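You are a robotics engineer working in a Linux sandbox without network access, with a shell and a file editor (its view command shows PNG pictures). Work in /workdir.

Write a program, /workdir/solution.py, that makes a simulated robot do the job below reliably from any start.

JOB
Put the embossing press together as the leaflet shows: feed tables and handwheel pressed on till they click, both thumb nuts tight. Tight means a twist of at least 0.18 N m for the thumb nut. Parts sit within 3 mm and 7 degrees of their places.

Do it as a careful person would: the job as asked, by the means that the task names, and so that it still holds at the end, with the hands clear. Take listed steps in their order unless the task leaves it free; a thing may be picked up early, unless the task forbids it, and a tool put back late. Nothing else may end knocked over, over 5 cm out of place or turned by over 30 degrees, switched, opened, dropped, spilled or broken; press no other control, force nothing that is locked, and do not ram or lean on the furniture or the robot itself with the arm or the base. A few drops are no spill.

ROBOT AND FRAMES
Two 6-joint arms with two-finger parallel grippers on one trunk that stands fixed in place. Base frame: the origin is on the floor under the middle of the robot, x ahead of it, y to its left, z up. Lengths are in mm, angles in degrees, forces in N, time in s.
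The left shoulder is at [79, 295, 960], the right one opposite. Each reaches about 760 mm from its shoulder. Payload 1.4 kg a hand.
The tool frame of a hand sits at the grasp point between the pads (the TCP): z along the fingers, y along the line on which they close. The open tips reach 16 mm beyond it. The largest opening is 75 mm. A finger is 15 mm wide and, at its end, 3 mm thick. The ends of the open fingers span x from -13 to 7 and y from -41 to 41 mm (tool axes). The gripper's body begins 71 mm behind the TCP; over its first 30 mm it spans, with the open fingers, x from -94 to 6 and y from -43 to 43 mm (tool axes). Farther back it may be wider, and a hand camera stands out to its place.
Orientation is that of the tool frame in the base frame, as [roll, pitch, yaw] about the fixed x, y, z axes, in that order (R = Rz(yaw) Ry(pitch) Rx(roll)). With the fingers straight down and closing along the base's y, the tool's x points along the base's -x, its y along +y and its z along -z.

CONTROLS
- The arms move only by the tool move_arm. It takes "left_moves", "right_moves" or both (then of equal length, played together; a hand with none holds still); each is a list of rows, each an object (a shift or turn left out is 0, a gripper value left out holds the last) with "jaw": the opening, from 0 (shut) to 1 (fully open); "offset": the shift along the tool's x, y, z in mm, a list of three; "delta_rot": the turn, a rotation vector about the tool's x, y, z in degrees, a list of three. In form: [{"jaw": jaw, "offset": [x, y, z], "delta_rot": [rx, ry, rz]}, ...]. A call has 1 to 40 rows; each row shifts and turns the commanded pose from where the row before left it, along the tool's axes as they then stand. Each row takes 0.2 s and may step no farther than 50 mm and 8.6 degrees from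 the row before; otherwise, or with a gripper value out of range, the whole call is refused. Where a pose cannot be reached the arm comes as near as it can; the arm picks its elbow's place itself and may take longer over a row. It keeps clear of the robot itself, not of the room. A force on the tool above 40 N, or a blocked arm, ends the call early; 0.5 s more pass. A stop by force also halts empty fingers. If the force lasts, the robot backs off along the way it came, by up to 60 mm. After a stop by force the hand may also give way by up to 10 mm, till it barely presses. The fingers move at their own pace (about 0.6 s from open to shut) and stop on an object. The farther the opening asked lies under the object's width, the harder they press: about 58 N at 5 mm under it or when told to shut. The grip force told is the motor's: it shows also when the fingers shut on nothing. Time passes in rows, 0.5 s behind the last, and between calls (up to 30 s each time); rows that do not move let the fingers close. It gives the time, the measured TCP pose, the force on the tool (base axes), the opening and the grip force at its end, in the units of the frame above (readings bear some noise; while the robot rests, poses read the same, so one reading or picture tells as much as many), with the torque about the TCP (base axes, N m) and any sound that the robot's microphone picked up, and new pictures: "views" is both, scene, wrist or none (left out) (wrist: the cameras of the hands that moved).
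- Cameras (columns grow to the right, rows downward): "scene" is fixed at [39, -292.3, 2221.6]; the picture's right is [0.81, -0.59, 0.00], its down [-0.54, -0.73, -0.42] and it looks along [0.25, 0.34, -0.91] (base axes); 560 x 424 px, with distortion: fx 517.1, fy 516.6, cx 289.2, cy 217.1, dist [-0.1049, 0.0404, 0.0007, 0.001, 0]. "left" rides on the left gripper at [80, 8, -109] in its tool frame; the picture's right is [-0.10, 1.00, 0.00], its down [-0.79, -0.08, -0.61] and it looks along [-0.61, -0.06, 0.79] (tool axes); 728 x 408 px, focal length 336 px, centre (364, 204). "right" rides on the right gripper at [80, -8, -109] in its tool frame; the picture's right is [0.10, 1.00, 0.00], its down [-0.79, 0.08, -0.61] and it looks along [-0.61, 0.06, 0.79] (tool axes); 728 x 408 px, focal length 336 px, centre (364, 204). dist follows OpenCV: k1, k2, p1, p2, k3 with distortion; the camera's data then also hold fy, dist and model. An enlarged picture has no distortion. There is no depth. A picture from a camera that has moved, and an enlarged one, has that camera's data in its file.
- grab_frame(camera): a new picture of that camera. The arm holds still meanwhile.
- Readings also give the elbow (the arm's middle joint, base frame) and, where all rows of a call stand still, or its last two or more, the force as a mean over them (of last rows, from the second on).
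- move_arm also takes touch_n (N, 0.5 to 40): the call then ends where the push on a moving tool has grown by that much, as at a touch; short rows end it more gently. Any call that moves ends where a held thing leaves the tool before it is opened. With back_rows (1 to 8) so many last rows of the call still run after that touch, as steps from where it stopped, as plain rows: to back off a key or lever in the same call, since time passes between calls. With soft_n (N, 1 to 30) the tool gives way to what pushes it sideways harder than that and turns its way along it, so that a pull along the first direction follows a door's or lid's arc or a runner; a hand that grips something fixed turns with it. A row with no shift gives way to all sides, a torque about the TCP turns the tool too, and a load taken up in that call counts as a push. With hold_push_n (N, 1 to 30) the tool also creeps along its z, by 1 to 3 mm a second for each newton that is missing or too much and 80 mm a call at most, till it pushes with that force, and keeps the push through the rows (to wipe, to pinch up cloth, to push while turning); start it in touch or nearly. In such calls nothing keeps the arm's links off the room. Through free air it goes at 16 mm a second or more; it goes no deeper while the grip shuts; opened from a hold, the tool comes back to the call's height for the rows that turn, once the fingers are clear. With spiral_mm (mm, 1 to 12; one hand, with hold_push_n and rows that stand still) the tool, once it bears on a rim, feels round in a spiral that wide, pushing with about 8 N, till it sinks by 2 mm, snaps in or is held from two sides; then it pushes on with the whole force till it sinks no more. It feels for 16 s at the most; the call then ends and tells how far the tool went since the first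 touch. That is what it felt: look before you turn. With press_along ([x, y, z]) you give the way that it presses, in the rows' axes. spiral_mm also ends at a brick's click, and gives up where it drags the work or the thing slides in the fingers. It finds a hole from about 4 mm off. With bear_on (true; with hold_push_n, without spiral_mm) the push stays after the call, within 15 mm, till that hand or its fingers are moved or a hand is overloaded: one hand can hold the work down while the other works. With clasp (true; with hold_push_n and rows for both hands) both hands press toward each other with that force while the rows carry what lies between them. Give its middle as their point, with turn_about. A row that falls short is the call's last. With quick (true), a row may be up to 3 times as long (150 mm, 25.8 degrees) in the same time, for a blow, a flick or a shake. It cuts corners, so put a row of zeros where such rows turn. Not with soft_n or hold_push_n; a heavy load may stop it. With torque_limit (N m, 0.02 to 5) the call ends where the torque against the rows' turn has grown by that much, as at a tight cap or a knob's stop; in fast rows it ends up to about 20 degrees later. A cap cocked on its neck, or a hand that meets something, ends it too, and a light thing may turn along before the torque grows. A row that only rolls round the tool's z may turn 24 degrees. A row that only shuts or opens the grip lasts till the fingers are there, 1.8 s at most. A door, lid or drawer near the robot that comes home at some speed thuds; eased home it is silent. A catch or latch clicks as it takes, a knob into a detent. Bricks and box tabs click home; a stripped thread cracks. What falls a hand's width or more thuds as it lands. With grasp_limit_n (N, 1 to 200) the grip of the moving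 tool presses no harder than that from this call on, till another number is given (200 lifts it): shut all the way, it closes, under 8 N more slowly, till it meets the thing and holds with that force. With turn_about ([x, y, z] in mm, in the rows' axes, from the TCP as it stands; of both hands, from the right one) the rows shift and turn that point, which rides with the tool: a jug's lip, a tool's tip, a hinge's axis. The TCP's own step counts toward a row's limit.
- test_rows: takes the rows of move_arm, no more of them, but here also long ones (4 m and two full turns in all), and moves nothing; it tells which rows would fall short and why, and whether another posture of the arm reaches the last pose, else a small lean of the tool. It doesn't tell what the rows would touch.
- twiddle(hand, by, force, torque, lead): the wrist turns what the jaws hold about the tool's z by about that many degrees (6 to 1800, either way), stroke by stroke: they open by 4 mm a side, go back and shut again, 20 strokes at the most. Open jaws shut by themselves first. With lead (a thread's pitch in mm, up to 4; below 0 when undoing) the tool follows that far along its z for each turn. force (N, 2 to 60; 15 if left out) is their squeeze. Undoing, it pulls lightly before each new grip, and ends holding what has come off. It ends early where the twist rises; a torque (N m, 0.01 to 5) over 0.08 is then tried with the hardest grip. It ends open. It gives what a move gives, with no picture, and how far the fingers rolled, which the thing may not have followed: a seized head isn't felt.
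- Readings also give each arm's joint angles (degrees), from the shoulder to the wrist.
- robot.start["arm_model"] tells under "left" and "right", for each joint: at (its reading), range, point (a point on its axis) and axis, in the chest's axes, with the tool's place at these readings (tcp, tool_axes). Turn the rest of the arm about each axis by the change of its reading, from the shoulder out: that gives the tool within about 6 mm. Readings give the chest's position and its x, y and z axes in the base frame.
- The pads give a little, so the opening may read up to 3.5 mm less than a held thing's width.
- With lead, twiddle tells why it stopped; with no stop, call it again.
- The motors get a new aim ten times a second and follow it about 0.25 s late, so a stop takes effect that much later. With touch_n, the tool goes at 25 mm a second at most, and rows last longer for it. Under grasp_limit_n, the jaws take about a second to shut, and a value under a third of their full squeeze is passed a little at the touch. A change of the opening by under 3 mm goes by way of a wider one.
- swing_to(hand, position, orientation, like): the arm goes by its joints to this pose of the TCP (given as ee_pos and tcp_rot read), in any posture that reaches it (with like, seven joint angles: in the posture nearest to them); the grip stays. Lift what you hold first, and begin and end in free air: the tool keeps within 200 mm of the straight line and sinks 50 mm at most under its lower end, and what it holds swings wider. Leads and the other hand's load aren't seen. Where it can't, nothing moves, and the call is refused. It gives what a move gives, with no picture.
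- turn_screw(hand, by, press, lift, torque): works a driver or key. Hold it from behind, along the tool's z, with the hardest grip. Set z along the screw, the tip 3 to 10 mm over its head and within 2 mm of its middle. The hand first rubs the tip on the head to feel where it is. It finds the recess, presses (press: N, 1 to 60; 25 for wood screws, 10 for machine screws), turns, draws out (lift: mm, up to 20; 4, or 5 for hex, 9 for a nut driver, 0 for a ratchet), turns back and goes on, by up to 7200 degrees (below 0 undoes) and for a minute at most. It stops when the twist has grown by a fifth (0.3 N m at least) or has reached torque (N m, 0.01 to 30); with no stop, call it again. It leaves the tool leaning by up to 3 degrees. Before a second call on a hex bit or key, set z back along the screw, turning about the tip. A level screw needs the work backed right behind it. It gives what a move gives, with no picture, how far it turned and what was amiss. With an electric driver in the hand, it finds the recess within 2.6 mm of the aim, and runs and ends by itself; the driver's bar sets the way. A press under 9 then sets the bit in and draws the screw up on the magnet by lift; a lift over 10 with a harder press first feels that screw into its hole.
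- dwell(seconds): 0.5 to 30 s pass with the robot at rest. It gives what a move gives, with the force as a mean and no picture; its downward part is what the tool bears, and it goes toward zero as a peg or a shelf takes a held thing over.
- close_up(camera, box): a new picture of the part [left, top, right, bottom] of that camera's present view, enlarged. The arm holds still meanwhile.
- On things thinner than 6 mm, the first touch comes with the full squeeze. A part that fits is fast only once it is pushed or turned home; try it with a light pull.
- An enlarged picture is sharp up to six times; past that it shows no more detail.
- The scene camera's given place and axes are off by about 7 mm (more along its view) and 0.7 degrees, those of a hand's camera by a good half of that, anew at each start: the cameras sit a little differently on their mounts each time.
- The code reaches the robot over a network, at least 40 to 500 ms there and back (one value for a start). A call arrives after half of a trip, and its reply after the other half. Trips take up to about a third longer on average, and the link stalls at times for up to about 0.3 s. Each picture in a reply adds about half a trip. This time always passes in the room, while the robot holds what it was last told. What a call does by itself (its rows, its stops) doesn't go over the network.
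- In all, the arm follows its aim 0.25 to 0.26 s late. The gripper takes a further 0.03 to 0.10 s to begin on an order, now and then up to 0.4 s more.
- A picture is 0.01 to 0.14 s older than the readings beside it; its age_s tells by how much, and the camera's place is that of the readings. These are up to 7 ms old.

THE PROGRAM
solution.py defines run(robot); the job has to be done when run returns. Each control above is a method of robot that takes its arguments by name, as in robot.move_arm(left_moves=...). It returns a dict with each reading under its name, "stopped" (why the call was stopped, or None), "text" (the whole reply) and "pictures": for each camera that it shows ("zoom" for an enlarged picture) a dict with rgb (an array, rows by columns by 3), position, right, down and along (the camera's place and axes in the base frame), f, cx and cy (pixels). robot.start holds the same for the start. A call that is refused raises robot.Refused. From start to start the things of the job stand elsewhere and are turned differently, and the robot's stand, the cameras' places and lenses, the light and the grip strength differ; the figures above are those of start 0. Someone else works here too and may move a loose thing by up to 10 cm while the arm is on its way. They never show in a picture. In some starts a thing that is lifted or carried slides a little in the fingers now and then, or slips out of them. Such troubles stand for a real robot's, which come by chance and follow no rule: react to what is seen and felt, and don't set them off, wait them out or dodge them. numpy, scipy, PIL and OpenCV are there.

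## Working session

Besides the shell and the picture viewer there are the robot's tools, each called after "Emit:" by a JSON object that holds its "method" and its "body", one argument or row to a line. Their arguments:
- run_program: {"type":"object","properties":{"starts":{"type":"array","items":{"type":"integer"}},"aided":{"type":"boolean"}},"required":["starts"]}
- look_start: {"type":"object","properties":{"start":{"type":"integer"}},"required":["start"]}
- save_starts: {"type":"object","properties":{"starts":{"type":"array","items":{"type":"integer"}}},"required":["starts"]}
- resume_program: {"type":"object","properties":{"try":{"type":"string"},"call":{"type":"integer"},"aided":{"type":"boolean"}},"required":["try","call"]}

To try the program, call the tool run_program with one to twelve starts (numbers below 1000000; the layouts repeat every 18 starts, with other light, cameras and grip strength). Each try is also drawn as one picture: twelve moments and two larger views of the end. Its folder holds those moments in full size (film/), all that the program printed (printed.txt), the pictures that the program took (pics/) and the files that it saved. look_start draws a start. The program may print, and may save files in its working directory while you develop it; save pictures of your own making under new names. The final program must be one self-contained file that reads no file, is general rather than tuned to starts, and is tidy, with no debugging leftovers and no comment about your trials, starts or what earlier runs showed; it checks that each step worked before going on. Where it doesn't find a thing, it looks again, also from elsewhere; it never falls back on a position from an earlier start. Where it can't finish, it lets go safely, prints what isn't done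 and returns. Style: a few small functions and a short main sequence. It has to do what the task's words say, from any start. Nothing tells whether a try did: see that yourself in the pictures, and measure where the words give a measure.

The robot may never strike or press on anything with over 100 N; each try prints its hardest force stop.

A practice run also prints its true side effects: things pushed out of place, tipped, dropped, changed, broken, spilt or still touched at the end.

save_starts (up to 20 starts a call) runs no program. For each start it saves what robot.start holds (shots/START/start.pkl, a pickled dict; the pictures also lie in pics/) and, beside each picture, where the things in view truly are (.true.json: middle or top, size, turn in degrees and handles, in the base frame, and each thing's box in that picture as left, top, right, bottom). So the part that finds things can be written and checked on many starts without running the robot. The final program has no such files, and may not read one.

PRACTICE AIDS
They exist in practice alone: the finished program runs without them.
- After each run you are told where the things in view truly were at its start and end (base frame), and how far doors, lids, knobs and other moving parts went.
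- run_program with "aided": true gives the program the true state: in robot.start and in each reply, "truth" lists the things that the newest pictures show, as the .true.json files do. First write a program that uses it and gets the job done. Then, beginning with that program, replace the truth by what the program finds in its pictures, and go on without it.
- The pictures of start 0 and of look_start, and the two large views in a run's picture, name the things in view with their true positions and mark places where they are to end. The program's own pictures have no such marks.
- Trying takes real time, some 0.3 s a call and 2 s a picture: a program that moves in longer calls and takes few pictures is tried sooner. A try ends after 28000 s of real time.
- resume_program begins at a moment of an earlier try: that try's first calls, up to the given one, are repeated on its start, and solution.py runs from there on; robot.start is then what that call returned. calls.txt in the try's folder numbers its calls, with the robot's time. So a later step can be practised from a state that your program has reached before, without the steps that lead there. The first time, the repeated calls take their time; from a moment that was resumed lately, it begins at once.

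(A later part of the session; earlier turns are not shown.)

```bash
cd /workdir && ls . src dev runs | head -150 && cat src/10_* src/20_* src/30_*
```

```text
.:
__pycache__
dev
pics
runs
shots
solution.py
src
start0

dev:
a.png
all_left0.png
all_left1.png
all_right0.png
all_right1.png
all_scene0.png
all_scene1.png
an1.npy
an1.py
an2.py
an3.py
an4.py
an5.py
b.png
base.py
build.sh
cal.py
cal2.py
cal3.py
cal4.py
cal5.py
cal6.py
cal7.py
dbg.py
e1.py
e2.py
e3.py
e4.py
ex.py
frame.pkl
lib.py
m.py
ov.py
plot.py
src_old
t.py
t1.py
t10.py
t2.py
t3.py
t4.py
t5.py
t6.py
t7.py
t8.py
t9.py
truth.py
vis.py
x.sh
x1.py

runs:
002_start1
003_start5
004_start5
005_start12
006_start12
007_start12
008_start1
008_start12
009_start30
010_start12
011_start12
012_start102
012_start12
012_start120
012_start138
012_start30
012_start48
012_start66
012_start84
013_start102
013_start12
013_start120
013_start174
013_start30
013_start48
013_start66
013_start84
014_start102
014_start12
014_start120
014_start138
014_start30
014_start48
014_start84
015_start0
015_start1
015_start2
015_start3
015_start4
015_start5
015_start6
015_start7
015_start8
015_start9
016_start0
016_start12
016_start16
016_start2
016_start5
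016_start7

src:
10_geometry.py
20_vision.py
30_search.py
40_hand.py
50_plan.py
60_scene.py
70_handling.py
80_fitting.py
90_main.py
"""Puts the embossing press together.

Every part is a union of convex solids. The solids serve twice: their edges are
fitted to the hand cameras' pictures, and they keep planned hand poses clear.
Poses are 4x4 matrices in the base frame, in mm; angles are in degrees.
"""
from dataclasses import dataclass
from functools import lru_cache
from itertools import product

import cv2
import numpy as np
from scipy.optimize import least_squares
from scipy.spatial import ConvexHull
from scipy.spatial.transform import Rotation


# ---------------------------------------------------------------- poses and solids

def pose(p=(0, 0, 0), R=np.eye(3)):
    T = np.eye(4)
    T[:3, :3], T[:3, 3] = R, p
    return T


def shift(x=0, y=0, z=0):
    return pose((x, y, z))


def spin(vector):
    """The rotation by a vector in radians, as a pose."""
    return pose(R=cv2.Rodrigues(np.asarray(vector, float))[0])


def turn(axis, degrees):
    return spin(np.eye(3)["xyz".index(axis)] * np.radians(degrees))


def inv(T):
    return pose(-T[:3, :3].T @ T[:3, 3], T[:3, :3].T)


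def apply(T, points):
    return np.asarray(points, float) @ T[:3, :3].T + T[:3, 3]


def gap(A, B):
    """The shift and the turn (radians) that lead from pose B to pose A, in base axes."""
    return np.r_[A[:3, 3] - B[:3, 3], Rotation.from_matrix(A[:3, :3] @ B[:3, :3].T).as_rotvec()]


def nudge(T, step):
    return pose(T[:3, 3] + step[:3], spin(step[3:])[:3, :3] @ T[:3, :3])


def moved(T, by):
    return pose(by) @ T


def unit(v):
    return v / (np.linalg.norm(v, axis=-1, keepdims=True) + 1e-12)


def apart(A, B):
    """The distance and the angle between two poses."""
    way = gap(A, B)
    return np.linalg.norm(way[:3]), np.degrees(np.linalg.norm(way[3:]))


def box(x0, x1, y0, y1, z0, z1):
    return np.array(list(product((x0, x1), (y0, y1), (z0, z1))), float)


def ring(radius, z, x=0, y=0, sides=28):
    a = np.arange(sides) * 2 * np.pi / sides
    return np.c_[x + radius * np.cos(a), y + radius * np.sin(a), np.full(sides, float(z))]


def rod(radius, z0, z1, x=0, y=0, sides=28):
    return np.vstack([ring(radius, z, x, y, sides) for z in (z0, z1)])


def along_x(points):
    return points[:, [2, 0, 1]]


def prism(x0, x1, outline):
    return np.array([(x, y, z) for x in (x0, x1) for y, z in outline], float)


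def paired(solids):
    return solids + [s * [-1, -1, 1] for s in solids]


class Shape:
    """Convex solids and lines drawn on them, with sample points along all their edges."""

    def __init__(self, solids, lines=(), spacing=1.5):
        self.solids, self.lines, self.planes, edges = solids, lines, [], []
        self.corners = np.vstack([*solids, *(points for points, _ in lines)])
        self.middle, self.half = (self.corners.min(0) + self.corners.max(0)) / 2, np.ptp(self.corners, axis=0) / 2
        self.radius = np.linalg.norm(self.half)
        for corners in solids:
            hull = ConvexHull(corners)
            normals = hull.equations[:, :3]
            self.planes.append(np.unique(hull.equations.round(5) + 0.0, axis=0))
            edges += [(*corners[np.delete(hull.simplices[f], k)], normals[f], normals[g])
                      for (f, k), g in np.ndenumerate(hull.neighbors)
                      if g > f and normals[f] @ normals[g] < 0.9999]
        edges += [(points[i - 1], points[i], normal, normal) for points, normal in lines
                  for i in range(len(points) == 2, len(points))]
        samples = [(a + (b - a) * (k + 0.5) / n, unit(b - a), left, right) for a, b, left, right in edges
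                   for n in [max(1, round(np.linalg.norm(b - a) / spacing))] for k in range(n)]
        P, D, A, B = np.array(samples, float).transpose(1, 0, 2)
        cos = (A * B).sum(1, keepdims=True)
        over_a = self.depth(P + 0.05 * A - 0.15 * unit(B - cos * A)) > 0
        over_b = self.depth(P + 0.05 * B - 0.15 * unit(A - cos * B)) > 0
        beyond = self.depth(P + 0.1 * (A + B)) > 0
        real = ~(over_a | over_b | beyond) | ((over_a != over_b) & beyond)
        self.points, self.runs, self.faces = P[real], D[real], (A[real], B[real])
        self.round = ((cos > 0.86) & (cos < 0.9999))[real, 0]

    def depth(self, points):
        """How deep the points lie inside; below zero outside."""
        inside = [-(points @ q[:, :3].T + q[:, 3]).max(-1) for q in self.planes]
        return np.max(inside + [np.full(points.shape[:-1], -1e3)], axis=0)

    def hides(self, eye, points, grown=-0.12):
        hidden = np.zeros(len(points), bool)
        for q in self.planes:
            rate = (points - eye) @ q[:, :3].T + 1e-12
            t = (grown - q[:, :3] @ eye - q[:, 3]) / rate
            hidden |= np.where(rate < 0, t, 0).max(1) < np.where(rate > 0, t, 1).min(1).clip(max=1)
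        return hidden

    def edges_from(self, eye, outline_only=False):
        """The indices of the edge samples that show from a point."""
        a, b = (((eye - self.points) * normal).sum(1) > 0 for normal in self.faces)
        facing = np.flatnonzero(np.where(self.round | outline_only, a != b, a | b))
        return facing[~self.hides(eye, self.points[facing])]


def joined(pieces):
    """One shape from several (shape, pose)."""
    return Shape([apply(T, corners) for shape, T in pieces for corners in shape.solids],
                 [(apply(T, points), T[:3, :3] @ normal) for shape, T in pieces for points, normal in shape.lines], spacing=2)


def clearance(shape, T, obstacles, enough=12):
    """The smallest distance from a shape to any of the (shape, pose) obstacles, up to `enough`."""
    for other, U in obstacles:
        if np.linalg.norm(apply(T, shape.middle) - apply(U, other.middle)) < shape.radius + other.radius + enough:
            for a, b, relative in ((shape, other, inv(U) @ T), (other, shape, inv(T) @ U)):
                points = apply(relative, a.points)
                points = points[(np.abs(points - b.middle) < b.half + max(enough, 0)).all(1)]
                enough = min(enough, -b.depth(points).max(initial=-enough))
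    return enough


# ---------------------------------------------------------------- the kit and the gripper
# The frame's origin is under the middle of its base; x runs along the rollers, z up.

def frame_shape():
    half = [box(44.1, 56, -21.5, 21.5, 12, 25.2),
            np.vstack([rod(3, 77.2, 94, 50, 13.5, 16), ring(1.6, 96, 50, 13.5, 16)])]
    for s in (1, -1):
        half += [prism(44.1, 56, [(s * 5.5, 25.2), (s * 21.5, 25.2), (s * 21.5, 77.2), (s * 7.5, 77.2), (s * 5.5, 75.2)]),
                 prism(44.1, 56, [(s * 21.5, 12), (s * 30, 12), (s * 21.5, 34)]),
                 box(s * 29.7, s * 32.5, 13.6, 60.6, 12, 16.5),
                 box(-29.7, 29.7, 37.1 + s * 20.7, 37.1 + s * 23.5, 12, 16.5)]
    return Shape([box(-62, 62, -66, 66, 0.7, 12)] + paired(half), spacing=2)


ROLLER = [along_x(rod(13.95, -36.1, 36.1)), along_x(rod(8, -43, 43))]
SHAPES = {
    "frame": frame_shape(),
    "table": Shape([box(-29, 29, -20, 20, -15.2, 15.2)]),
    "steel": Shape(ROLLER + [along_x(rod(5, -62, 63)), along_x(rod(7.9, 63, 66)),
                             along_x(np.vstack([rod(4, 66, 76.4), ring(2.8, 77.9)]))]),
    "brass": Shape(ROLLER + [along_x(rod(5, -62, 62))]),
    "block": Shape([box(-7.1, 7.1, -4.95, 4.95, -9.5, 9.5)] + paired([box(7.1, 10.7, -10, 10, -5.85, 5.85)]), spacing=1),
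    "bridge": Shape([box(-64, 64, -21.9, 21.9, 0, 7.9)] + paired([box(45.5, 54.5, -4.3, 4.3, -11.6, 0)]),
                    [(ring(3.5, 7.9, 50 * s, 13.5 * s, 16), (0, 0, 1)) for s in (1, -1)]),
    "nut": Shape([apply(turn("z", 15), rod(14, -6, 6, sides=12)), rod(7, -10, -6)],
                 [(ring(3.4, 6, sides=12), (0, 0, 1)), (ring(3.4, -10, sides=12), (0, 0, -1))], spacing=1),
    "wheel": Shape([along_x(apply(turn("z", 11.25), np.vstack([rod(23.85, -8.6, 6.6, sides=16), ring(23.5, 8.6, sides=16)])))],
                   [(along_x(ring(4.3, -8.6)), (-1, 0, 0)), (along_x(ring(9, 9.3)), (1, 0, 0))]),
    "board": Shape([box(-110, 110, -285, 285, -6, 0)], spacing=5),
    "bench": Shape([box(-900, 900, -900, 900, -200, -6)], spacing=900),
    "rest": Shape([rod(38, 0, 14, sides=12)], spacing=6),
    "leaflet": Shape([np.array([(24, 309, -6), (-133, 699, -6), *((x, y, z) for x, y in ((203, 381), (46, 771)) for z in (-6, 260))])],
                     spacing=15),
    "trunk": Shape([box(0, 166, -700, 700, 785, 864), rod(72, 860, 1100, 60, 300, 12), rod(72, 860, 1100, 60, -300, 12)], spacing=15),
}

FINGER_LINES = [[(7, 1.95, 13), (7.4, 5.15, -6)], [(7.4, 5.9, -12), (7.4, 16, -36)],
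                [(-15.7, 0.6, 9), (-37.6, 0.6, -25)], [(6, 0.6, 15), (6, 2.6, 15)]]
FINGER_SECTIONS = [(15, -4, 2.5), (-9, -26, 5.7), (-35, -62, 15.5), (-46, -94, 20.5), (-60, -94, 21)]  # z, back, thickness


def on_both_fingers(points, opening):
    return [(np.array(points, float) + [0, opening / 2, 0]) * [1, s, 1] for s in (1, -1)]


@lru_cache(None)
def gripper_shape(*openings, whole=False):
    """The room that the fingers take at these openings, and their body; the whole hand also has the camera and the wrist."""
    sections = [list(product((7.3, back), (0, thick), (z,))) for z, back, thick in FINGER_SECTIONS]
    fingers = [np.vstack(places) for a, b in zip(sections, sections[1:])
               for places in zip(*(on_both_fingers(a + b, opening) for opening in openings))]
    rest = [box(0, 104, -24, 24, -135, -100), box(-82, -6, -38, 38, -240, -100)] if whole else []
    return Shape(fingers + [box(-94, 0, -43, 43, -100, -54)] + rest, spacing=4)


# ---------------------------------------------------------------- fitting shapes to pictures

class View:
    """A hand camera's picture. `eye` is the camera's pose; `screens` are (shape, pose) that hide things."""

    def __init__(self, picture, eye, screens=()):
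        self.rgb, self.f, self.eye, self.screens = picture["rgb"], picture["f"], eye, list(screens)
        self.centre = np.array([picture["cx"], picture["cy"]]) - 0.5
        self.size = np.array(self.rgb.shape[1::-1])
        self.image = np.log(cv2.GaussianBlur(self.rgb.astype(np.float32), (0, 0), 0.7) + 25)
        self.cache = {}

    def pixels(self, points):
        local = apply(inv(self.eye), points)
        return self.f * local[..., :2] / np.maximum(local[..., 2:], 1) + self.centre

    def ray(self, pixel):
        return unit(self.eye[:3, :3] @ np.r_[(pixel - self.centre) / self.f, 1])

    def shows(self, points, screens=()):
        u = self.pixels(points)
        free = (u > 3).all(1) & (u < self.size - 4).all(1)
        for shape, T in [*self.screens, *screens]:
            if free.any():
                free[free] = ~shape.hides(apply(inv(T), self.eye[:3, 3]), apply(inv(T), points[free]), 0.5)
        return free

    def edges(self, shape, T, screens=(), outline_only=False):
        """The visible edge samples: their indices, pixels and normals in the picture."""
        k = shape.edges_from(apply(inv(T), self.eye[:3, 3]), outline_only)
        k = k[self.shows(apply(T, shape.points[k]), screens)]
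        u = self.pixels(apply(T, shape.points[k]))
        run = unit(self.pixels(apply(T, shape.points[k] + 0.1 * shape.runs[k])) - u)
        return k, u, run[:, ::-1] * [-1, 1]

    def steps(self, u, normals, reach):
        """Where the colour steps along each normal, and by how much."""
        r = np.arange(-reach - 2, reach + 3)
        profile = 0
        for aside in (-1.5, 0, 1.5):
            grid = ((u + aside * normals[:, ::-1] * [1, -1])[:, None] + r[:, None] * normals[:, None]).astype(np.float32)
            profile = profile + cv2.remap(self.image, grid, None, cv2.INTER_LINEAR, borderMode=cv2.BORDER_REPLICATE) / 3
        slope = np.linalg.norm(profile[:, 2:] - profile[:, :-2], axis=2)
        a, b, c = slope[:, :-2], slope[:, 1:-1], slope[:, 2:]
        peak = (b > a) & (b >= c)
        return r[2:-2] + peak * 0.5 * (a - c) / np.minimum(a - 2 * b + c, -1e-9), peak * b


PAD = 160   # pixels round the edge maps


@dataclass
class Fit:
    T: np.ndarray
    score: float = 0.0
    weight: np.ndarray = None   # how firmly the picture fixes the pose
    count: int = 0              # of the edge samples in view
    weakest: float = 0.0        # the score of the edges that run in the worst direction


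def best(fits):
    return max(fits, key=lambda found: found.score)


def direction(normals, bins):
    return np.round(np.arctan2(normals[:, 1], normals[:, 0]) / np.pi * bins).astype(int) % bins


def fit(view, shape, T, doubt=(20, 20, 20, 10, 10, 10), axes=np.eye(3), screens=(), ranges=(6, 3.5, 2, 1.2),
        contrast=0.12, outline_only=False, expected=None):
    """Pull a shape's edges onto the picture's. `doubt` is the spread of the expected pose along and about `axes`."""
    expected = T if expected is None else expected
    both = np.kron(np.eye(2), axes)
    prior = both @ np.diag(12 / np.r_[doubt[:3], np.radians(doubt[3:])] ** 2) @ both.T
    R, eye = view.eye[:3, :3], view.eye[:3, 3]
    for spread in ranges:
        k, start, normals = view.edges(shape, T, screens, outline_only)
        if len(k) < 12:
            return Fit(T)
        at, strength = view.steps(start, normals, int(2.5 * spread) + 1)
        strength = strength ** 2 / (strength ** 2 + contrast ** 2)
        for _ in range(5):
            points = apply(T, shape.points[k])
            off = at - ((view.pixels(points) - start) * normals).sum(1)[:, None]
            pull = strength * np.exp(-0.5 * (off / spread) ** 2)
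            chosen = np.arange(len(k)), pull.argmax(1)
            local = (points - eye) @ R
            rate = (np.c_[normals, -(normals * local[:, :2]).sum(1) / local[:, 2]] * view.f / local[:, 2:]) @ R.T
            J = np.c_[rate, np.cross(points - T[:3, 3], rate)]
            weighted = J.T * pull[chosen] / spread ** 2
            T = nudge(T, np.linalg.solve(weighted @ J + prior, weighted @ off[chosen] + prior @ gap(expected, T)))
    support, bins = pull[chosen], direction(normals, 4)
    return Fit(T, support.mean(), weighted @ J, len(k), min(support[bins == b].mean() for b in range(4) if np.mean(bins == b) > 0.12))


def edge_maps(view, bins=8):
    """For each direction of a normal, how much of an edge lies near each pixel."""
    if "edges" not in view.cache:
        gx, gy = (cv2.Sobel(view.image, -1, k, 1 - k) / 4 for k in (1, 0))
        maps = []
        for a in np.arange(bins) * np.pi / bins:
            across, along = (np.linalg.norm(gx * np.cos(b) + gy * np.sin(b), axis=2) for b in (a, a + np.pi / 2))
            m = np.maximum(across - 1.5 * along, 0).astype(np.float32) ** 2
            maps.append(cv2.GaussianBlur(cv2.dilate(m / (m + 0.15 ** 2), np.ones((3, 3))), (0, 0), 1.5))
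        view.cache["edges"] = np.pad(maps, ((0, 0), (PAD, PAD), (PAD, PAD)))
    return view.cache["edges"]


def slide(view, shape, T, reach, screens=()):
    """Shift a shape across the picture, by up to `reach` mm, to where its edges match best."""
    eye, centre = view.eye[:3, 3], apply(T, shape.middle)
    maps, reach = edge_maps(view), min(int(reach * view.f / np.linalg.norm(centre - eye)), PAD)
    _, u, normals = view.edges(shape, T, screens)
    every = len(u) // 250 + 1
    votes = np.zeros((2 * reach + 1,) * 2, np.float32)
    for (x, y), b in zip(u[::every].round().astype(int) + PAD, direction(normals[::every], len(maps))):
        votes += maps[b, y - reach:y + reach + 1, x - reach:x + reach + 1]
    y, x = np.unravel_index(votes.argmax(), votes.shape)
    swing = spin(np.cross(unit(centre - eye), view.ray(view.pixels(centre) + [x - reach, y - reach])))
    return Fit(pose(eye) @ swing @ pose(-eye) @ T, votes.max() / max(len(u[::every]), 12))


def locate(view, shape, T, reach, screens=(), doubt=(6, 6, 6, 2.5, 2.5, 3), axes=np.eye(3)):
    """Find a shape that lies within `reach` mm of its expected pose; far searches also try it rolled and nearer or farther."""
    ray = unit(apply(T, shape.middle) - view.eye[:3, 3])
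    tries = product((0, -5, 5), (0, -4, 4)) if reach > 8 else [(0, 0)]
    slid = [slide(view, shape, nudge(T, np.r_[ray * depth, ray * np.radians(roll)]), reach, screens) for depth, roll in tries]
    return best(fit(view, shape, start.T, doubt, axes, screens) for start in sorted(slid, key=lambda found: -found.score)[:3])


# ---------------------------------------------------------------- searching pictures

BOARD_HEIGHT = 766
CELL = 2.5      # mm, of the map of the table
MAP = np.stack(np.meshgrid(np.arange(150, 750, CELL), np.arange(-550, 550, CELL), BOARD_HEIGHT, indexing="ij"), -1)[:, :, 0]


def silhouette(view, things):
    """The pixels that these (shape, pose) cover."""
    mask = np.zeros(view.rgb.shape[:2], np.uint8)
    for shape, T in things:
        for corners in shape.solids:
            cv2.fillConvexPoly(mask, cv2.convexHull(view.pixels(apply(T, corners)).clip(-9999, 9999).astype(np.int32)), 1)
    return mask


def from_above(view, known=()):
    """The picture's colours on the map, and where on the map neither the hand nor a known thing is in the way."""
    free, u = cv2.erode(1 - silhouette(view, [*view.screens, *known]), np.ones((7, 7))), view.pixels(MAP).astype(np.float32)
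    return cv2.remap(view.image, u, None, cv2.INTER_LINEAR), cv2.remap(free, u, None, cv2.INTER_NEAREST) > 0


def blur(mask, mm):
    return cv2.GaussianBlur(mask.astype(np.float32), (0, 0), mm / CELL)


def peak(heat):
    return MAP[np.unravel_index(heat.argmax(), heat.shape)]


def on_board(points, board, margin=0):
    return (np.abs(apply(inv(board), points)[..., :2]) < SHAPES["board"].half[:2] + margin).all(-1)


def spot_board(view):
    """The dark rectangle on the bright table."""
    colours, free = from_above(view)
    if free.mean() < 0.1:
        return Fit(np.eye(4))
    light = colours.mean(2) - np.percentile(colours.mean(2)[free], 90)
    grey = free & (np.ptp(colours - np.median(colours[free], axis=0), axis=2) < 0.22)
    dark = (grey & (light < -0.4) & (light > -1.3)) * 1.0 - (grey & (light > -0.3))
    fits = []
    for yaw in (-8, 0, 8):
        T = pose(MAP.mean((0, 1))) @ turn("z", yaw)
        pattern = 2.0 * on_board(MAP, T) - on_board(MAP, T, 40)
        heat = cv2.filter2D(dark, -1, pattern, borderType=cv2.BORDER_CONSTANT)
        fits.append(fit_board(view, pose(peak(heat)) @ turn("z", yaw)))
    return max(fits, key=lambda f: f.score)


def fit_board(view, T):
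    return fit(view, SHAPES["board"], T, (40, 40, 30, 5, 5, 5), ranges=(20, 14, 9, 6, 4, 2.5, 1.5), contrast=0.5, outline_only=True)


def board_colour(view, board):
    colours, free = from_above(view)
    bare = free & on_board(MAP, board, -8)
    return np.median(colours[bare] if bare.any() else view.image.reshape(-1, 3), axis=0)


def tinted(tint, colours, light):
    """Which colours have a tint. They count from the board's colour, and their light from that of the surroundings."""
    red, green, blue = np.moveaxis(colours, -1, 0)
    grey = np.ptp(colours, axis=-1) < 0.25
    return {"teal": np.minimum(green, blue) - red > 0.25,
            "purple": (red - green > 0.1) & (blue - green > 0.12),
            "yellow": (red - blue > 0.45) & (green - blue > 0.25),
            "black": grey & (light < -0.3),
            "pale": grey & (light > 0.2)}[tint]


def blobs(view, name, board, known, count):
    """The places near the board where most of a kind's colour lies together."""
    look, (colours, free) = LOOKS[name], from_above(view, known)
    inside, light = on_board(MAP, board), colours.mean(2) * free
    for area in (inside & free, ~inside & free):
        light[area] -= np.median(light[area]) if area.any() else 0
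    light -= (cv2.medianBlur((128 + 80 * light).clip(0, 255).astype(np.uint8), 41) - 128.0) / 80
    if look.tint == "pale":     # on the white table, shaded faces show it
        light = np.where(inside | (light < -0.7), light, 1.7 * abs(light))
    near = on_board(MAP, board, 190) & (np.linalg.norm(MAP - view.eye[:3, 3], axis=2) < 400 + 3 * look.size)
    mask = tinted(look.tint, colours - board_colour(view, board), light) & free & near
    mask = cv2.morphologyEx(mask.astype(np.uint8), cv2.MORPH_OPEN, np.ones((3, 3) if look.size > 30 else (2, 2)))
    heat = (blur(mask, look.size / 3) - blur(mask, look.size)) * (0.6 + 0.4 * blur(on_board(MAP, board, 70), 30))
    for _ in range(count):
        if heat.max() < 0.1:
            return
        place, eye = peak(heat), view.eye[:3, 3]
        heat[np.linalg.norm(MAP - place, axis=2) < max(look.size, 30)] = 0
        yield place + (eye - place) * look.middle / (eye - place)[2]


def lying(shape, R, floor):
    """The pose of a shape that is turned so and touches the floor, over the origin."""
    return shift(z=floor - apply(R, shape.corners)[:, 2].min()) @ R


def recognise(view, name, shape, place, board, known):
    """The best fit of a shape near a place, of all the ways in which it can lie."""
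    eye, look, slid = view.eye[:3, 3], LOOKS[name], []
    floor = board[2, 3] - (0 if on_board(place, board, 15) else 6)
    for rest, period in look.rests:
        for yaw in np.arange(0, period, 10 if shape.radius > 60 else 15):
            T = lying(shape, turn("z", yaw) @ rest, floor)
            middle = apply(T, shape.middle)
            T = moved(T, place + (eye - place) * (middle - place)[2] / (eye - place)[2] - middle)
            slid.append(slide(view, shape, T, look.size / 2, known))
    return best(fit(view, shape, start.T, (12, 12, 12, 9, 9, 9), screens=known, ranges=(9, 6, 3.5, 2, 1.2))
                for start in sorted(slid, key=lambda found: -found.score)[:8])


def convincing(view, name, found, grey):
    """Whether a fit is mostly in sight, has its outline all round and is filled with its kind's colour."""
    shape, look = SHAPES[name], LOOKS[name]
    if found.score < look.sure or found.count < 0.7 * len(shape.edges_from(apply(inv(found.T), view.eye[:3, 3]))):
        return False
    colours = view.image[silhouette(view, [(shape, found.T)]) > silhouette(view, view.screens)] - grey
    return (fit(view, shape, found.T, ranges=(1.2,), outline_only=True).weakest > 0.1
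            and tinted(look.tint, colours, colours.mean(1)).mean() > look.share)


def lettering(view, frame):
    """Evidence that the maker's name is on the side of the frame that the leaflet shows in front."""
    evidence, spots = 0, np.array(list(product(np.arange(-55, 55, 0.7), [66], (5, 6, 7, 8))))
    for side in (-1, 1):
        face = apply(frame, spots * [1, side, 1])
        facing, shown = unit(view.eye[:3, 3] - face.mean(0)) @ frame[:3, 1] * side, view.shows(face)
        if facing > 0.2 and shown.mean() > 0.8:
            red, green, _ = cv2.remap(view.image, view.pixels(face[shown]).astype(np.float32)[None], None, cv2.INTER_LINEAR)[0].T
            teal, out = green - red, abs(spots[shown, 0])
            lettered = np.mean(teal[out < 24] < 0.55 * np.median(teal[out > 33])) > 0.12
            evidence += facing * (-side if lettered else side)
    return evidence


@dataclass
class Look:
    """How a kind of thing looks when it lies about."""
    tint: str
    size: float
    middle: float           # the height of its middle over the board
    sure: float = 0.5       # the score from which a fit counts
    share: float = 0.7      # of its pixels that have the tint, at least
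    rests: tuple = ()       # the ways it can lie, each with the turn after which it looks the same


LEVEL = np.eye(4)
LOOKS = {
    "frame": Look("teal", 110, 25, 0.5, 0.5, [(LEVEL, 180)]),
    "bridge": Look("teal", 60, 15, 0.5, 0.7, [(LEVEL, 180)]),
    "wheel": Look("purple", 45, 24, 0.5, 0.7, [(LEVEL, 360)]),
    "nut": Look("purple", 28, 9, 0.5, 0.7, [(LEVEL, 30), (turn("x", 31), 360)]),
    "brass": Look("yellow", 45, 14, 0.5, 0.35, [(LEVEL, 180)]),
    "steel": Look("pale", 50, 14, 0.5, 0.25, [(LEVEL, 360)]),
    "table": Look("pale", 50, 15, 0.5, 0.4, [(LEVEL, 180)]),
    "block": Look("black", 24, 9, 0.43, 0.25, [(LEVEL, 180), (turn("x", 36), 360), (turn("y", 45), 360), (turn("y", 90), 180),
                                               (turn("x", 90), 180)]),
    "rest": Look("yellow", 45, 10),
}
```

```bash
cd /workdir && cat src/40_* src/50_*
```

```text
# ---------------------------------------------------------------- the arms

UP = np.array([0, 0, 1.0])
DOWN = turn("y", 180)
LIMITS = np.array([(-140, 140), (-88, 118), (16, 175), (-88, 88), (-88, 88), (-118, 118)])
FRICTION = np.array([0.27, 0.85, 0.4, 0.45, 0.45, 0.42])   # degrees by which a moving joint trails its aim
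STIFFNESS = np.array([80, 80, 80, 10, 10, 10]) * 1000      # N mm a radian
TRAVEL_HEIGHT = BOARD_HEIGHT + 150


class Trouble(Exception):
    """Something went wrong that a fresh try may mend."""


class Lost(Trouble):
    """A part has to be looked for again."""

    def __init__(self, part, reason):
        super().__init__(reason)
        self.part = part


def tool_pose(q, shoulder):
    """Forward kinematics. Joints: swivel, shoulder, elbow, wrist pitch, wrist tilt, roll."""
    return (pose(shoulder) @ turn("z", q[0]) @ shift(20) @ turn("y", q[1]) @ shift(z=264) @ turn("y", q[2])
            @ shift(-60, 0, 245) @ turn("y", q[3]) @ shift(z=74) @ turn("x", q[4]) @ turn("z", q[5]) @ shift(44, 0, 166.7))


def joints(T, shoulder):
    """Inverse kinematics for one pose or an array of them."""
    x, z = T[..., :3, 0], T[..., :3, 2]
    wrist = T[..., :3, 3] - 44 * x - 166.7 * z - shoulder
    swivel = np.arctan2(wrist[..., 1], wrist[..., 0])
    c, s = np.cos(swivel), np.sin(swivel)
    tilt = np.arcsin(np.clip(z[..., 0] * s - z[..., 1] * c, -1, 1))
    pitch = np.arctan2(z[..., 0] * c + z[..., 1] * s, z[..., 2]) % (2 * np.pi)
    out = np.hypot(wrist[..., 0], wrist[..., 1]) - 20 - 74 * np.sin(pitch)
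    up = wrist[..., 2] - 74 * np.cos(pitch)
    forearm = np.hypot(60, 245)
    bend = np.arccos(np.clip((out ** 2 + up ** 2 - 264 ** 2 - forearm ** 2) / (2 * 264 * forearm), -1, 1))
    lift = np.arctan2(out, up) - np.arctan2(forearm * np.sin(bend), 264 + forearm * np.cos(bend))
    elbow = bend + np.arctan2(60, 245)
    ahead = np.stack([c * np.cos(pitch), s * np.cos(pitch), -np.sin(pitch)], -1)
    roll = np.arctan2((np.cross(ahead, x) * z).sum(-1), (ahead * x).sum(-1))
    return np.degrees(np.stack([swivel, lift, elbow, pitch - lift - elbow, tilt, roll], -1))


def between(A, B, step, swing):
    """Poses on the straight way from A to B, at most `step` mm and `swing` degrees apart."""
    way = gap(B, A)
    count = int(max(np.linalg.norm(way[:3]) / step, np.degrees(np.linalg.norm(way[3:])) / swing) - 1e-6) + 1
    return [nudge(A, way * (k + 1) / count) for k in range(count)]


class Hand:
    """One arm. `read` and `aim` are the poses that its motors report and were told; `pose` is where it truly is."""

    def __init__(self, robot, side):
        self.robot, self.side, self.sign = robot, side, 1 if side == "left" else -1
        self.shoulder = np.array([60, 300 * self.sign, 960.0])
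        self.bias, self.trim = np.zeros(6), np.zeros(6)     # by joint: of the readings, and of the commands
        self.held, self.parked, self.heard = None, False, ""
        self.note(robot.start)
        self.aim = self.read
        self.mount_camera(robot.start["pictures"][side])

    def note(self, reply):
        position, rotation, self.torque, self.width = (
            reply[f"{self.side}_{key}"] for key in ("ee_pos", "tcp_rot", "torque", "grip_width"))
        self.read = pose(position, Rotation.from_euler("xyz", rotation, degrees=True).as_matrix())
        self.heard += "".join(line for line in reply["text"].splitlines() if line.startswith("heard"))
        return reply

    def mount_camera(self, picture):
        """Find how the camera sits from where it sees the fingers."""
        axes = Rotation.from_matrix(np.c_[picture["right"], picture["down"], picture["along"]]).as_matrix()
        nominal = inv(self.read) @ pose(picture["position"], axes)
        lines = [(line, (1, 0, 0)) for points in FINGER_LINES for line in on_both_fingers(points, self.width)]
        view, fingers = View(picture, nominal), Shape([], lines, spacing=0.7)
        found = best(fit(view, fingers, shift(x, y), (4, 4, 4, 0.03, 0.03, 0.03), ranges=(8, 5, 3, 2, 1.2))
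                     for x, y in product((-4, 0, 4), repeat=2))
        self.mount = inv(found.T) @ nominal
        self.focal, self.half = picture["f"], np.array([picture["cx"], picture["cy"]])

    @property
    def q(self):
        return joints(self.read, self.shoulder)

    @property
    def pose(self):
        return tool_pose(self.q + self.bias, self.shoulder)

    def solve(self, T):
        """The joint readings at which the tool truly has a pose."""
        return joints(T, self.shoulder) - self.bias

    def reading_for(self, T):
        return tool_pose(self.solve(T), self.shoulder)

    def margin(self, T):
        """How many degrees the joints have to spare at a pose; below zero it is out of reach."""
        q = self.solve(T)
        return np.minimum(q - LIMITS[:, 0], LIMITS[:, 1] - q).min(-1)

    def meets_trunk(self, T):
        return clearance(gripper_shape(75, whole=True), self.reading_for(T), [(SHAPES["trunk"], np.eye(4))], 3) < 3

    def leant(self, T, degrees):
        """The pose with its fingers leant away from the shoulder."""
        return nudge(T, np.r_[0, 0, 0, unit(np.cross(T[:3, 3] - self.shoulder, UP)) * np.radians(degrees)])

    def raised(self, T, height=TRAVEL_HEIGHT):
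        """The pose over T at a height, leant as far as the wrist needs."""
        options = np.array([self.leant(moved(T, UP * max(0, height - T[2, 3])), lean) for lean in range(0, 60, 3)])
        return options[self.margin(options).clip(max=3).argmax()]

    def column(self, T):
        """The way up from a pose to the height of travel."""
        return [self.raised(T, height) for height in np.arange(TRAVEL_HEIGHT, T[2, 3] + 8, -16)[::-1]]

    def viewpoint(self, target, yaw, distance):
        """A high pose from which the camera sees the target past the fingers."""
        options = []
        for lean, aside, scale in product(range(-10, 60, 10), (0, 20, -20, 45, -45), (1, 0.85, 1.15)):
            R = pose(R=self.leant(pose(target) @ turn("z", yaw + aside) @ DOWN, lean)[:3, :3])
            T = moved(R, target - apply(R @ self.mount, unit(np.array([0, -0.2, 1])) * distance * scale))
            if T[2, 3] >= TRAVEL_HEIGHT and self.margin(T) > 4:
                options.append(((lean / 25) ** 2 + (aside / 20) ** 2 + abs(scale - 1) / 0.15, T))
        return next((T for _, T in sorted(options, key=lambda option: option[0]) if not self.meets_trunk(T)), None)

    def follow(self, aims=(), opening=None, rest=0, **options):
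        """Command the tool through these aims. Only a limit on the torque may stop it; tells whether one did."""
        aims = [T for A, B in zip([self.aim, *aims], aims) for T in between(A, B, 45, 8.4)]
        aims += [aims[-1] if aims else self.aim] * rest
        for first in range(0, len(aims), 40):
            chunk = aims[first:first + 40]
            steps = [gap(inv(A) @ B, np.eye(4)) for A, B in zip([self.aim, *chunk], chunk)]
            rows = [{"offset": s[:3].round(3).tolist(), "delta_rot": np.degrees(s[3:]).round(4).tolist()} for s in steps]
            if opening is not None:
                rows[0]["jaw"] = float(np.clip(opening / 75, 0, 1))
            reply = self.note(self.robot.move_arm(**{f"{self.side}_moves": rows}, **options))
            self.aim = self.read if reply["stopped"] or "out of reach" in reply["text"] else chunk[-1]
            if reply["stopped"] and "torque_limit" in options:
                return True
            if reply["stopped"]:
                raise Trouble(f"the {self.side} arm stopped: {reply['stopped']}")
        return False

    def jaws(self, opening, force=200):
        self.follow(opening=opening, rest=3, grasp_limit_n=force)

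    def give(self, q, force=(0, 0, 0), torque=(0, 0, 0)):
        """How far the soft joints must be led for the tool to bear its load and push with a force (N) and a torque (N mm)."""
        T = tool_pose(q, self.shoulder)
        weight = UP * (KINDS[self.held.kind].weight if self.held else 0)
        lever = T[:3, :3] @ self.held.grip[:3, 3] if self.held else np.zeros(3)
        rates = np.array([gap(tool_pose(q + 0.01 * e, self.shoulder), T) for e in np.eye(6)]) / np.radians(0.01)
        return np.degrees(rates @ np.r_[weight + force, np.cross(lever, weight) + torque] / STIFFNESS)

    def glide(self, goals, step=3, swing=3, push=(0, 0, 0), **options):
        """Move through true poses, each joint led by its friction, its load and a push."""
        path = self.solve(np.array([T for A, B in zip([self.pose, *goals], goals) for T in between(A, B, step, swing)]))
        lead = joints(self.aim, self.shoulder) - self.q - self.trim - self.give(self.q)
        strained, lead = lead - lead.clip(-FRICTION, FRICTION), lead.clip(-FRICTION, FRICTION)
        aims = []
        for k, change in enumerate(np.diff([self.q, *path], axis=0)):
            lead, share = (lead + 4 * change).clip(-FRICTION, FRICTION), min(1, (k + 1) / 2)
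            effort = self.give(path[k], share * np.array(push)) + (1 - share) * strained
            aims.append(tool_pose(path[k] + self.trim + lead + effort, self.shoulder))
        return self.follow(aims, **options)

    def land(self, T, tries=1, way=UP, up=7, side=3, tolerance=0.5):
        """Come to a pose exactly: always from the same side, and again with what was missed added."""
        top = moved(T, way * up + side * unit(np.cross(UP, T[:3, 3] - self.shoulder)))
        for _ in range(tries):
            far = apart(top, self.pose)[0] > 14
            self.glide(between(self.pose, top, 15 if far else 5, 5) + between(top, T, 2.5, 2), 16, 6)
            miss = gap(T, self.pose)
            if np.linalg.norm(miss[:3]) > 14:
                raise Trouble(f"the {self.side} hand is held up")
            self.trim += 0.5 * (self.solve(T) - self.q)
            along = miss[:3] @ way
            if np.abs(miss[:3] - way * along).max() < tolerance and abs(along) < 2 and apart(T, self.pose)[1] < 1:
                return

    def rise(self):
        if self.pose[2, 3] < TRAVEL_HEIGHT - 15:
            self.glide(self.column(self.pose), 17, 8)

    def travel(self, T, opening=None):
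        """Go by the joints to a high pose. The last, absolute command makes the aim certain again."""
        self.rise()
        a, b, self.parked = self.q + self.bias, joints(T, self.shoulder), False
        path = [self.raised(tool_pose(q, self.shoulder)) for q in np.linspace(a, b, int((abs(a - b) / [4, 4, 4, 6, 6, 7.5]).max()) + 2)[1:]]
        self.follow([self.reading_for(P) for P in path], opening)
        aim = self.reading_for(T)
        try:
            self.note(self.robot.swing_to(hand=self.side, position=aim[:3, 3].tolist(),
                                          orientation=Rotation.from_matrix(aim[:3, :3]).as_euler("xyz", degrees=True).tolist()))
        except self.robot.Refused:
            aim = self.read
        self.aim, self.trim = aim, np.zeros(6)

    def descend(self, T, opening=None, **landing):
        """Travel to over a pose and come down to it."""
        column = self.column(T)[::-1] or [T]
        self.travel(column[0], opening)
        if column[2:]:
            self.glide(column[1:-1], 17, 8)
        self.land(T, **landing)

    def park(self):
        if not self.parked:
            self.travel(shift(230, 440 * self.sign, 980) @ turn("z", 30 * self.sign) @ DOWN)
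            self.parked = True

    def look(self, points=None, border=25):
        """A picture, enlarged around these points if any are given."""
        eye = self.pose @ self.mount
        if points is None:
            picture = self.robot.grab_frame(camera=self.side)["pictures"][self.side]
        else:
            local = apply(inv(eye), points)
            u = np.clip(self.focal * local[:, :2] / np.maximum(local[:, 2:], 1), -self.half, self.half)
            reach = self.half * np.clip(((np.ptp(u, axis=0) / 2 + border) / self.half).max(), 0.2, 0.98)
            centre = self.half + np.clip((u.min(0) + u.max(0)) / 2, reach - self.half, self.half - reach)
            area = np.r_[centre - reach, centre + reach].round().astype(int).tolist()
            picture = self.robot.close_up(camera=self.side, box=area)["pictures"]["zoom"]
        return View(picture, eye, [(gripper_shape(round(self.width)), self.pose)])


# ---------------------------------------------------------------- choosing grasps

@dataclass
class Kind:
    """How a kind of part is held and put in. Heights count from its seat, along the way in."""
    widths: dict        # by the yaw of the fingers' closing line, 0 for the part's y
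    centres: list       # the points that the pads may close on
    shifts: tuple       # of the grasp, across the closing line
    stances: list       # turns that leave the part looking the same
    entry: float = 0    # where it first meets the press
    sunk: float = 0     # where it is surely in
    release: float = 0  # where the fingers let go
    weight: float = 0   # N
    slack: float = 7    # by how much the fingers open to let go
    roll: float = 0     # where the wrist had best stand at the seat
    way: tuple = (0, 0, 1)
    skews: tuple = (0,)     # by how much the closing fingers may have to swivel it


HALF_TURNS = [np.eye(4), turn("z", 180)]
ROLLS = [turn("x", a) for a in (0, 12, -12, 24, -24)]
KINDS = {
    "frame": Kind({90: 11.9}, [(50, 0, 57), (-50, 0, 57)], (0,), [np.eye(4)], weight=15.8, slack=20),
    "table": Kind({0: 40, 90: 58}, [(0, 0, 2)], (0, 9, -9), HALF_TURNS, 4.5, 2.8, slack=12),
    "steel": Kind({0: 28}, [(0, 0, 1.5)], (0, -10, 10, 20), ROLLS, 55, 46, 22, 2.5),
    "block": Kind({90: 21.4, 0: 20}, [(0, 0, 2), (0, 0, 4.5)], (0,), [a @ b for a in HALF_TURNS for b in (np.eye(4), turn("x", 180))], 42, 38.5, 9),
    "brass": Kind({0: 28}, [(0, 0, 0)], (0, -10, 10, 20), [a @ b for a in HALF_TURNS for b in ROLLS], 26, 17, 0, 2.3),
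    "bridge": Kind({0: 43.8}, [(0, 0, 5)], (0,), HALF_TURNS, 19, 15, weight=1.2, skews=(0, 20, -20)),
    "nut": Kind({0: 27}, [(0, 0, 1), (0, 0, 3.5)], (0,), [turn("z", a) for a in range(0, 360, 30)], 11, 7.2, 5, slack=17, roll=-85),
    "wheel": Kind({0: 47}, [(0, 0, 0)], (0,), [turn("x", a) for a in np.arange(0, 360, 22.5)], 12, 6, slack=14, way=(1, 0, 0)),
}
PAD_CENTRE = 9      # mm ahead of the TCP
HOVER = 42          # mm over a grasp, where the hand takes its last look


@dataclass(eq=False)
class Part:
    kind: str
    T: np.ndarray
    grip: np.ndarray = None     # its pose in the tool's axes while a hand holds it
    seat: np.ndarray = None     # its pose in the frame's axes once it is in

    @property
    def shape(self):
        return SHAPES[self.kind]


@dataclass
class Grasp:
    T: np.ndarray       # the tool in the part's axes
    width: float
    tilt: float = 0
    skew: float = 0
    cost: float = 0

    @property
    def opening(self):
        return min(75, self.width + 14 + abs(self.skew) // 2)

    @property
    def take(self):
        """The tool in the part's axes before the fingers close."""
        return turn("z", self.skew) @ self.T


@dataclass
class Move:
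    """Which hand takes a part how, from which pose to which."""
    cost: float = np.inf
    hand: Hand = None
    part: Part = None
    grasp: Grasp = None
    start: np.ndarray = None
    goal: np.ndarray = None
    seat: np.ndarray = None     # the goal in the frame's axes, if it is a seat


@lru_cache(None)
def grasps(name):
    kind = KINDS[name]
    return [Grasp(pose(centre) @ turn("z", yaw + side) @ shift(-forward) @ turn("y", tilt) @ DOWN @ shift(z=-PAD_CENTRE),
                  width, tilt, skew, abs(forward) / 15 + abs(skew) / 4 + (centre[2] - kind.centres[0][2]) * 0.8)
            for (yaw, width), centre, side, forward, tilt, skew
            in product(kind.widths.items(), kind.centres, (0, 180), kind.shifts, range(-180, 180, 10), kind.skews)]


def working_grasps(name):
    """The grasps with which the camera sees a part go in, a nut can be turned and the frame hangs well."""
    return [grasp for grasp in grasps(name) if abs(grasp.tilt) <= {"nut": 20, "frame": 40}.get(name, 50)
            and (name != "block" or grasp.width > 21)]


def strain(hand, tools, lifts, roll=0):
    """What it costs an arm to take each of these poses and to lift it; infinite where it can't."""
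    margin = np.min([hand.margin(pose(lift) @ tools) for lift in lifts], axis=0)
    lean = np.degrees(np.arccos(-tools[..., 2, 2].clip(-1, 1)))
    cost = ((16 - margin).clip(min=0) / 8) ** 2 + (lean / 28) ** 2 + 3 * abs(tools[..., 2, 1])
    cost += ((hand.solve(tools)[..., 5] - roll) / (35 if roll else 150)) ** 2
    return np.where((margin < 3) | (lean > 65), np.inf, cost)


def crowding(hand, poses, openings, obstacles):
    """What it costs a hand to pass these poses among the obstacles; infinite if it can't."""
    room = 7
    for T in poses:
        room = clearance(gripper_shape(*openings, whole=True), T, obstacles, room)
        if room < 0 or hand.meets_trunk(T):
            return np.inf
    return ((7 - room) / 2.5) ** 2 + 4 * max(0, 1.5 - room)


def roomiest(hand, tools, costs, limit, lifts, openings, obstacles):
    """Of these tool poses, the one that costs least with its crowding, if under the limit."""
    choice = np.inf, None
    for k in np.argsort(costs)[:12]:
        if costs[k] < min(limit, choice[0]):
            poses = [moved(tools[k], lift) for lift in lifts]
            poses.append(hand.raised(poses[-1], poses[-1][2, 3] + 45))
            choice = min(choice, (costs[k] + crowding(hand, poses, openings, obstacles), k), key=lambda c: c[0])
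    return choice


def plan_move(hands, part, choices, goals, prices, lifts, obstacles, limit=np.inf, roll=0):
    """The cheapest way to take a part, by one of these grasps, to one of these goals."""
    kind, takeoff, options = KINDS[part.kind], [0 * UP, 18 * UP, HOVER * UP], []
    starts, tools = part.T @ np.array(kind.stances), np.array([grasp.T for grasp in choices])[:, None]
    for hand in hands:
        picks = strain(hand, starts @ np.array([grasp.take for grasp in choices])[:, None], takeoff)
        usable = np.flatnonzero(picks.min(1) < limit)
        for k, there in zip(usable, strain(hand, goals @ tools[usable], lifts, roll) + prices):
            options.append((choices[k].cost + picks[k].min() + there.min(), hand, choices[k], picks[k], there))
    move = Move()
    for least, hand, grasp, here, there in sorted(options, key=lambda option: option[0]):
        spare = min(limit, move.cost) - grasp.cost
        if least - grasp.cost >= spare:
            break
        b, goal = roomiest(hand, goals @ grasp.T, there, spare - here.min(), lifts,
                           (grasp.width, grasp.width + kind.slack), obstacles)
        if b < spare:
            a, start = roomiest(hand, starts @ grasp.take, here, spare - b, takeoff, (grasp.width, grasp.opening), obstacles)
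            if a + b < spare:
                move = Move(grasp.cost + a + b, hand, part, grasp, starts[start], goals[goal])
    return move
```

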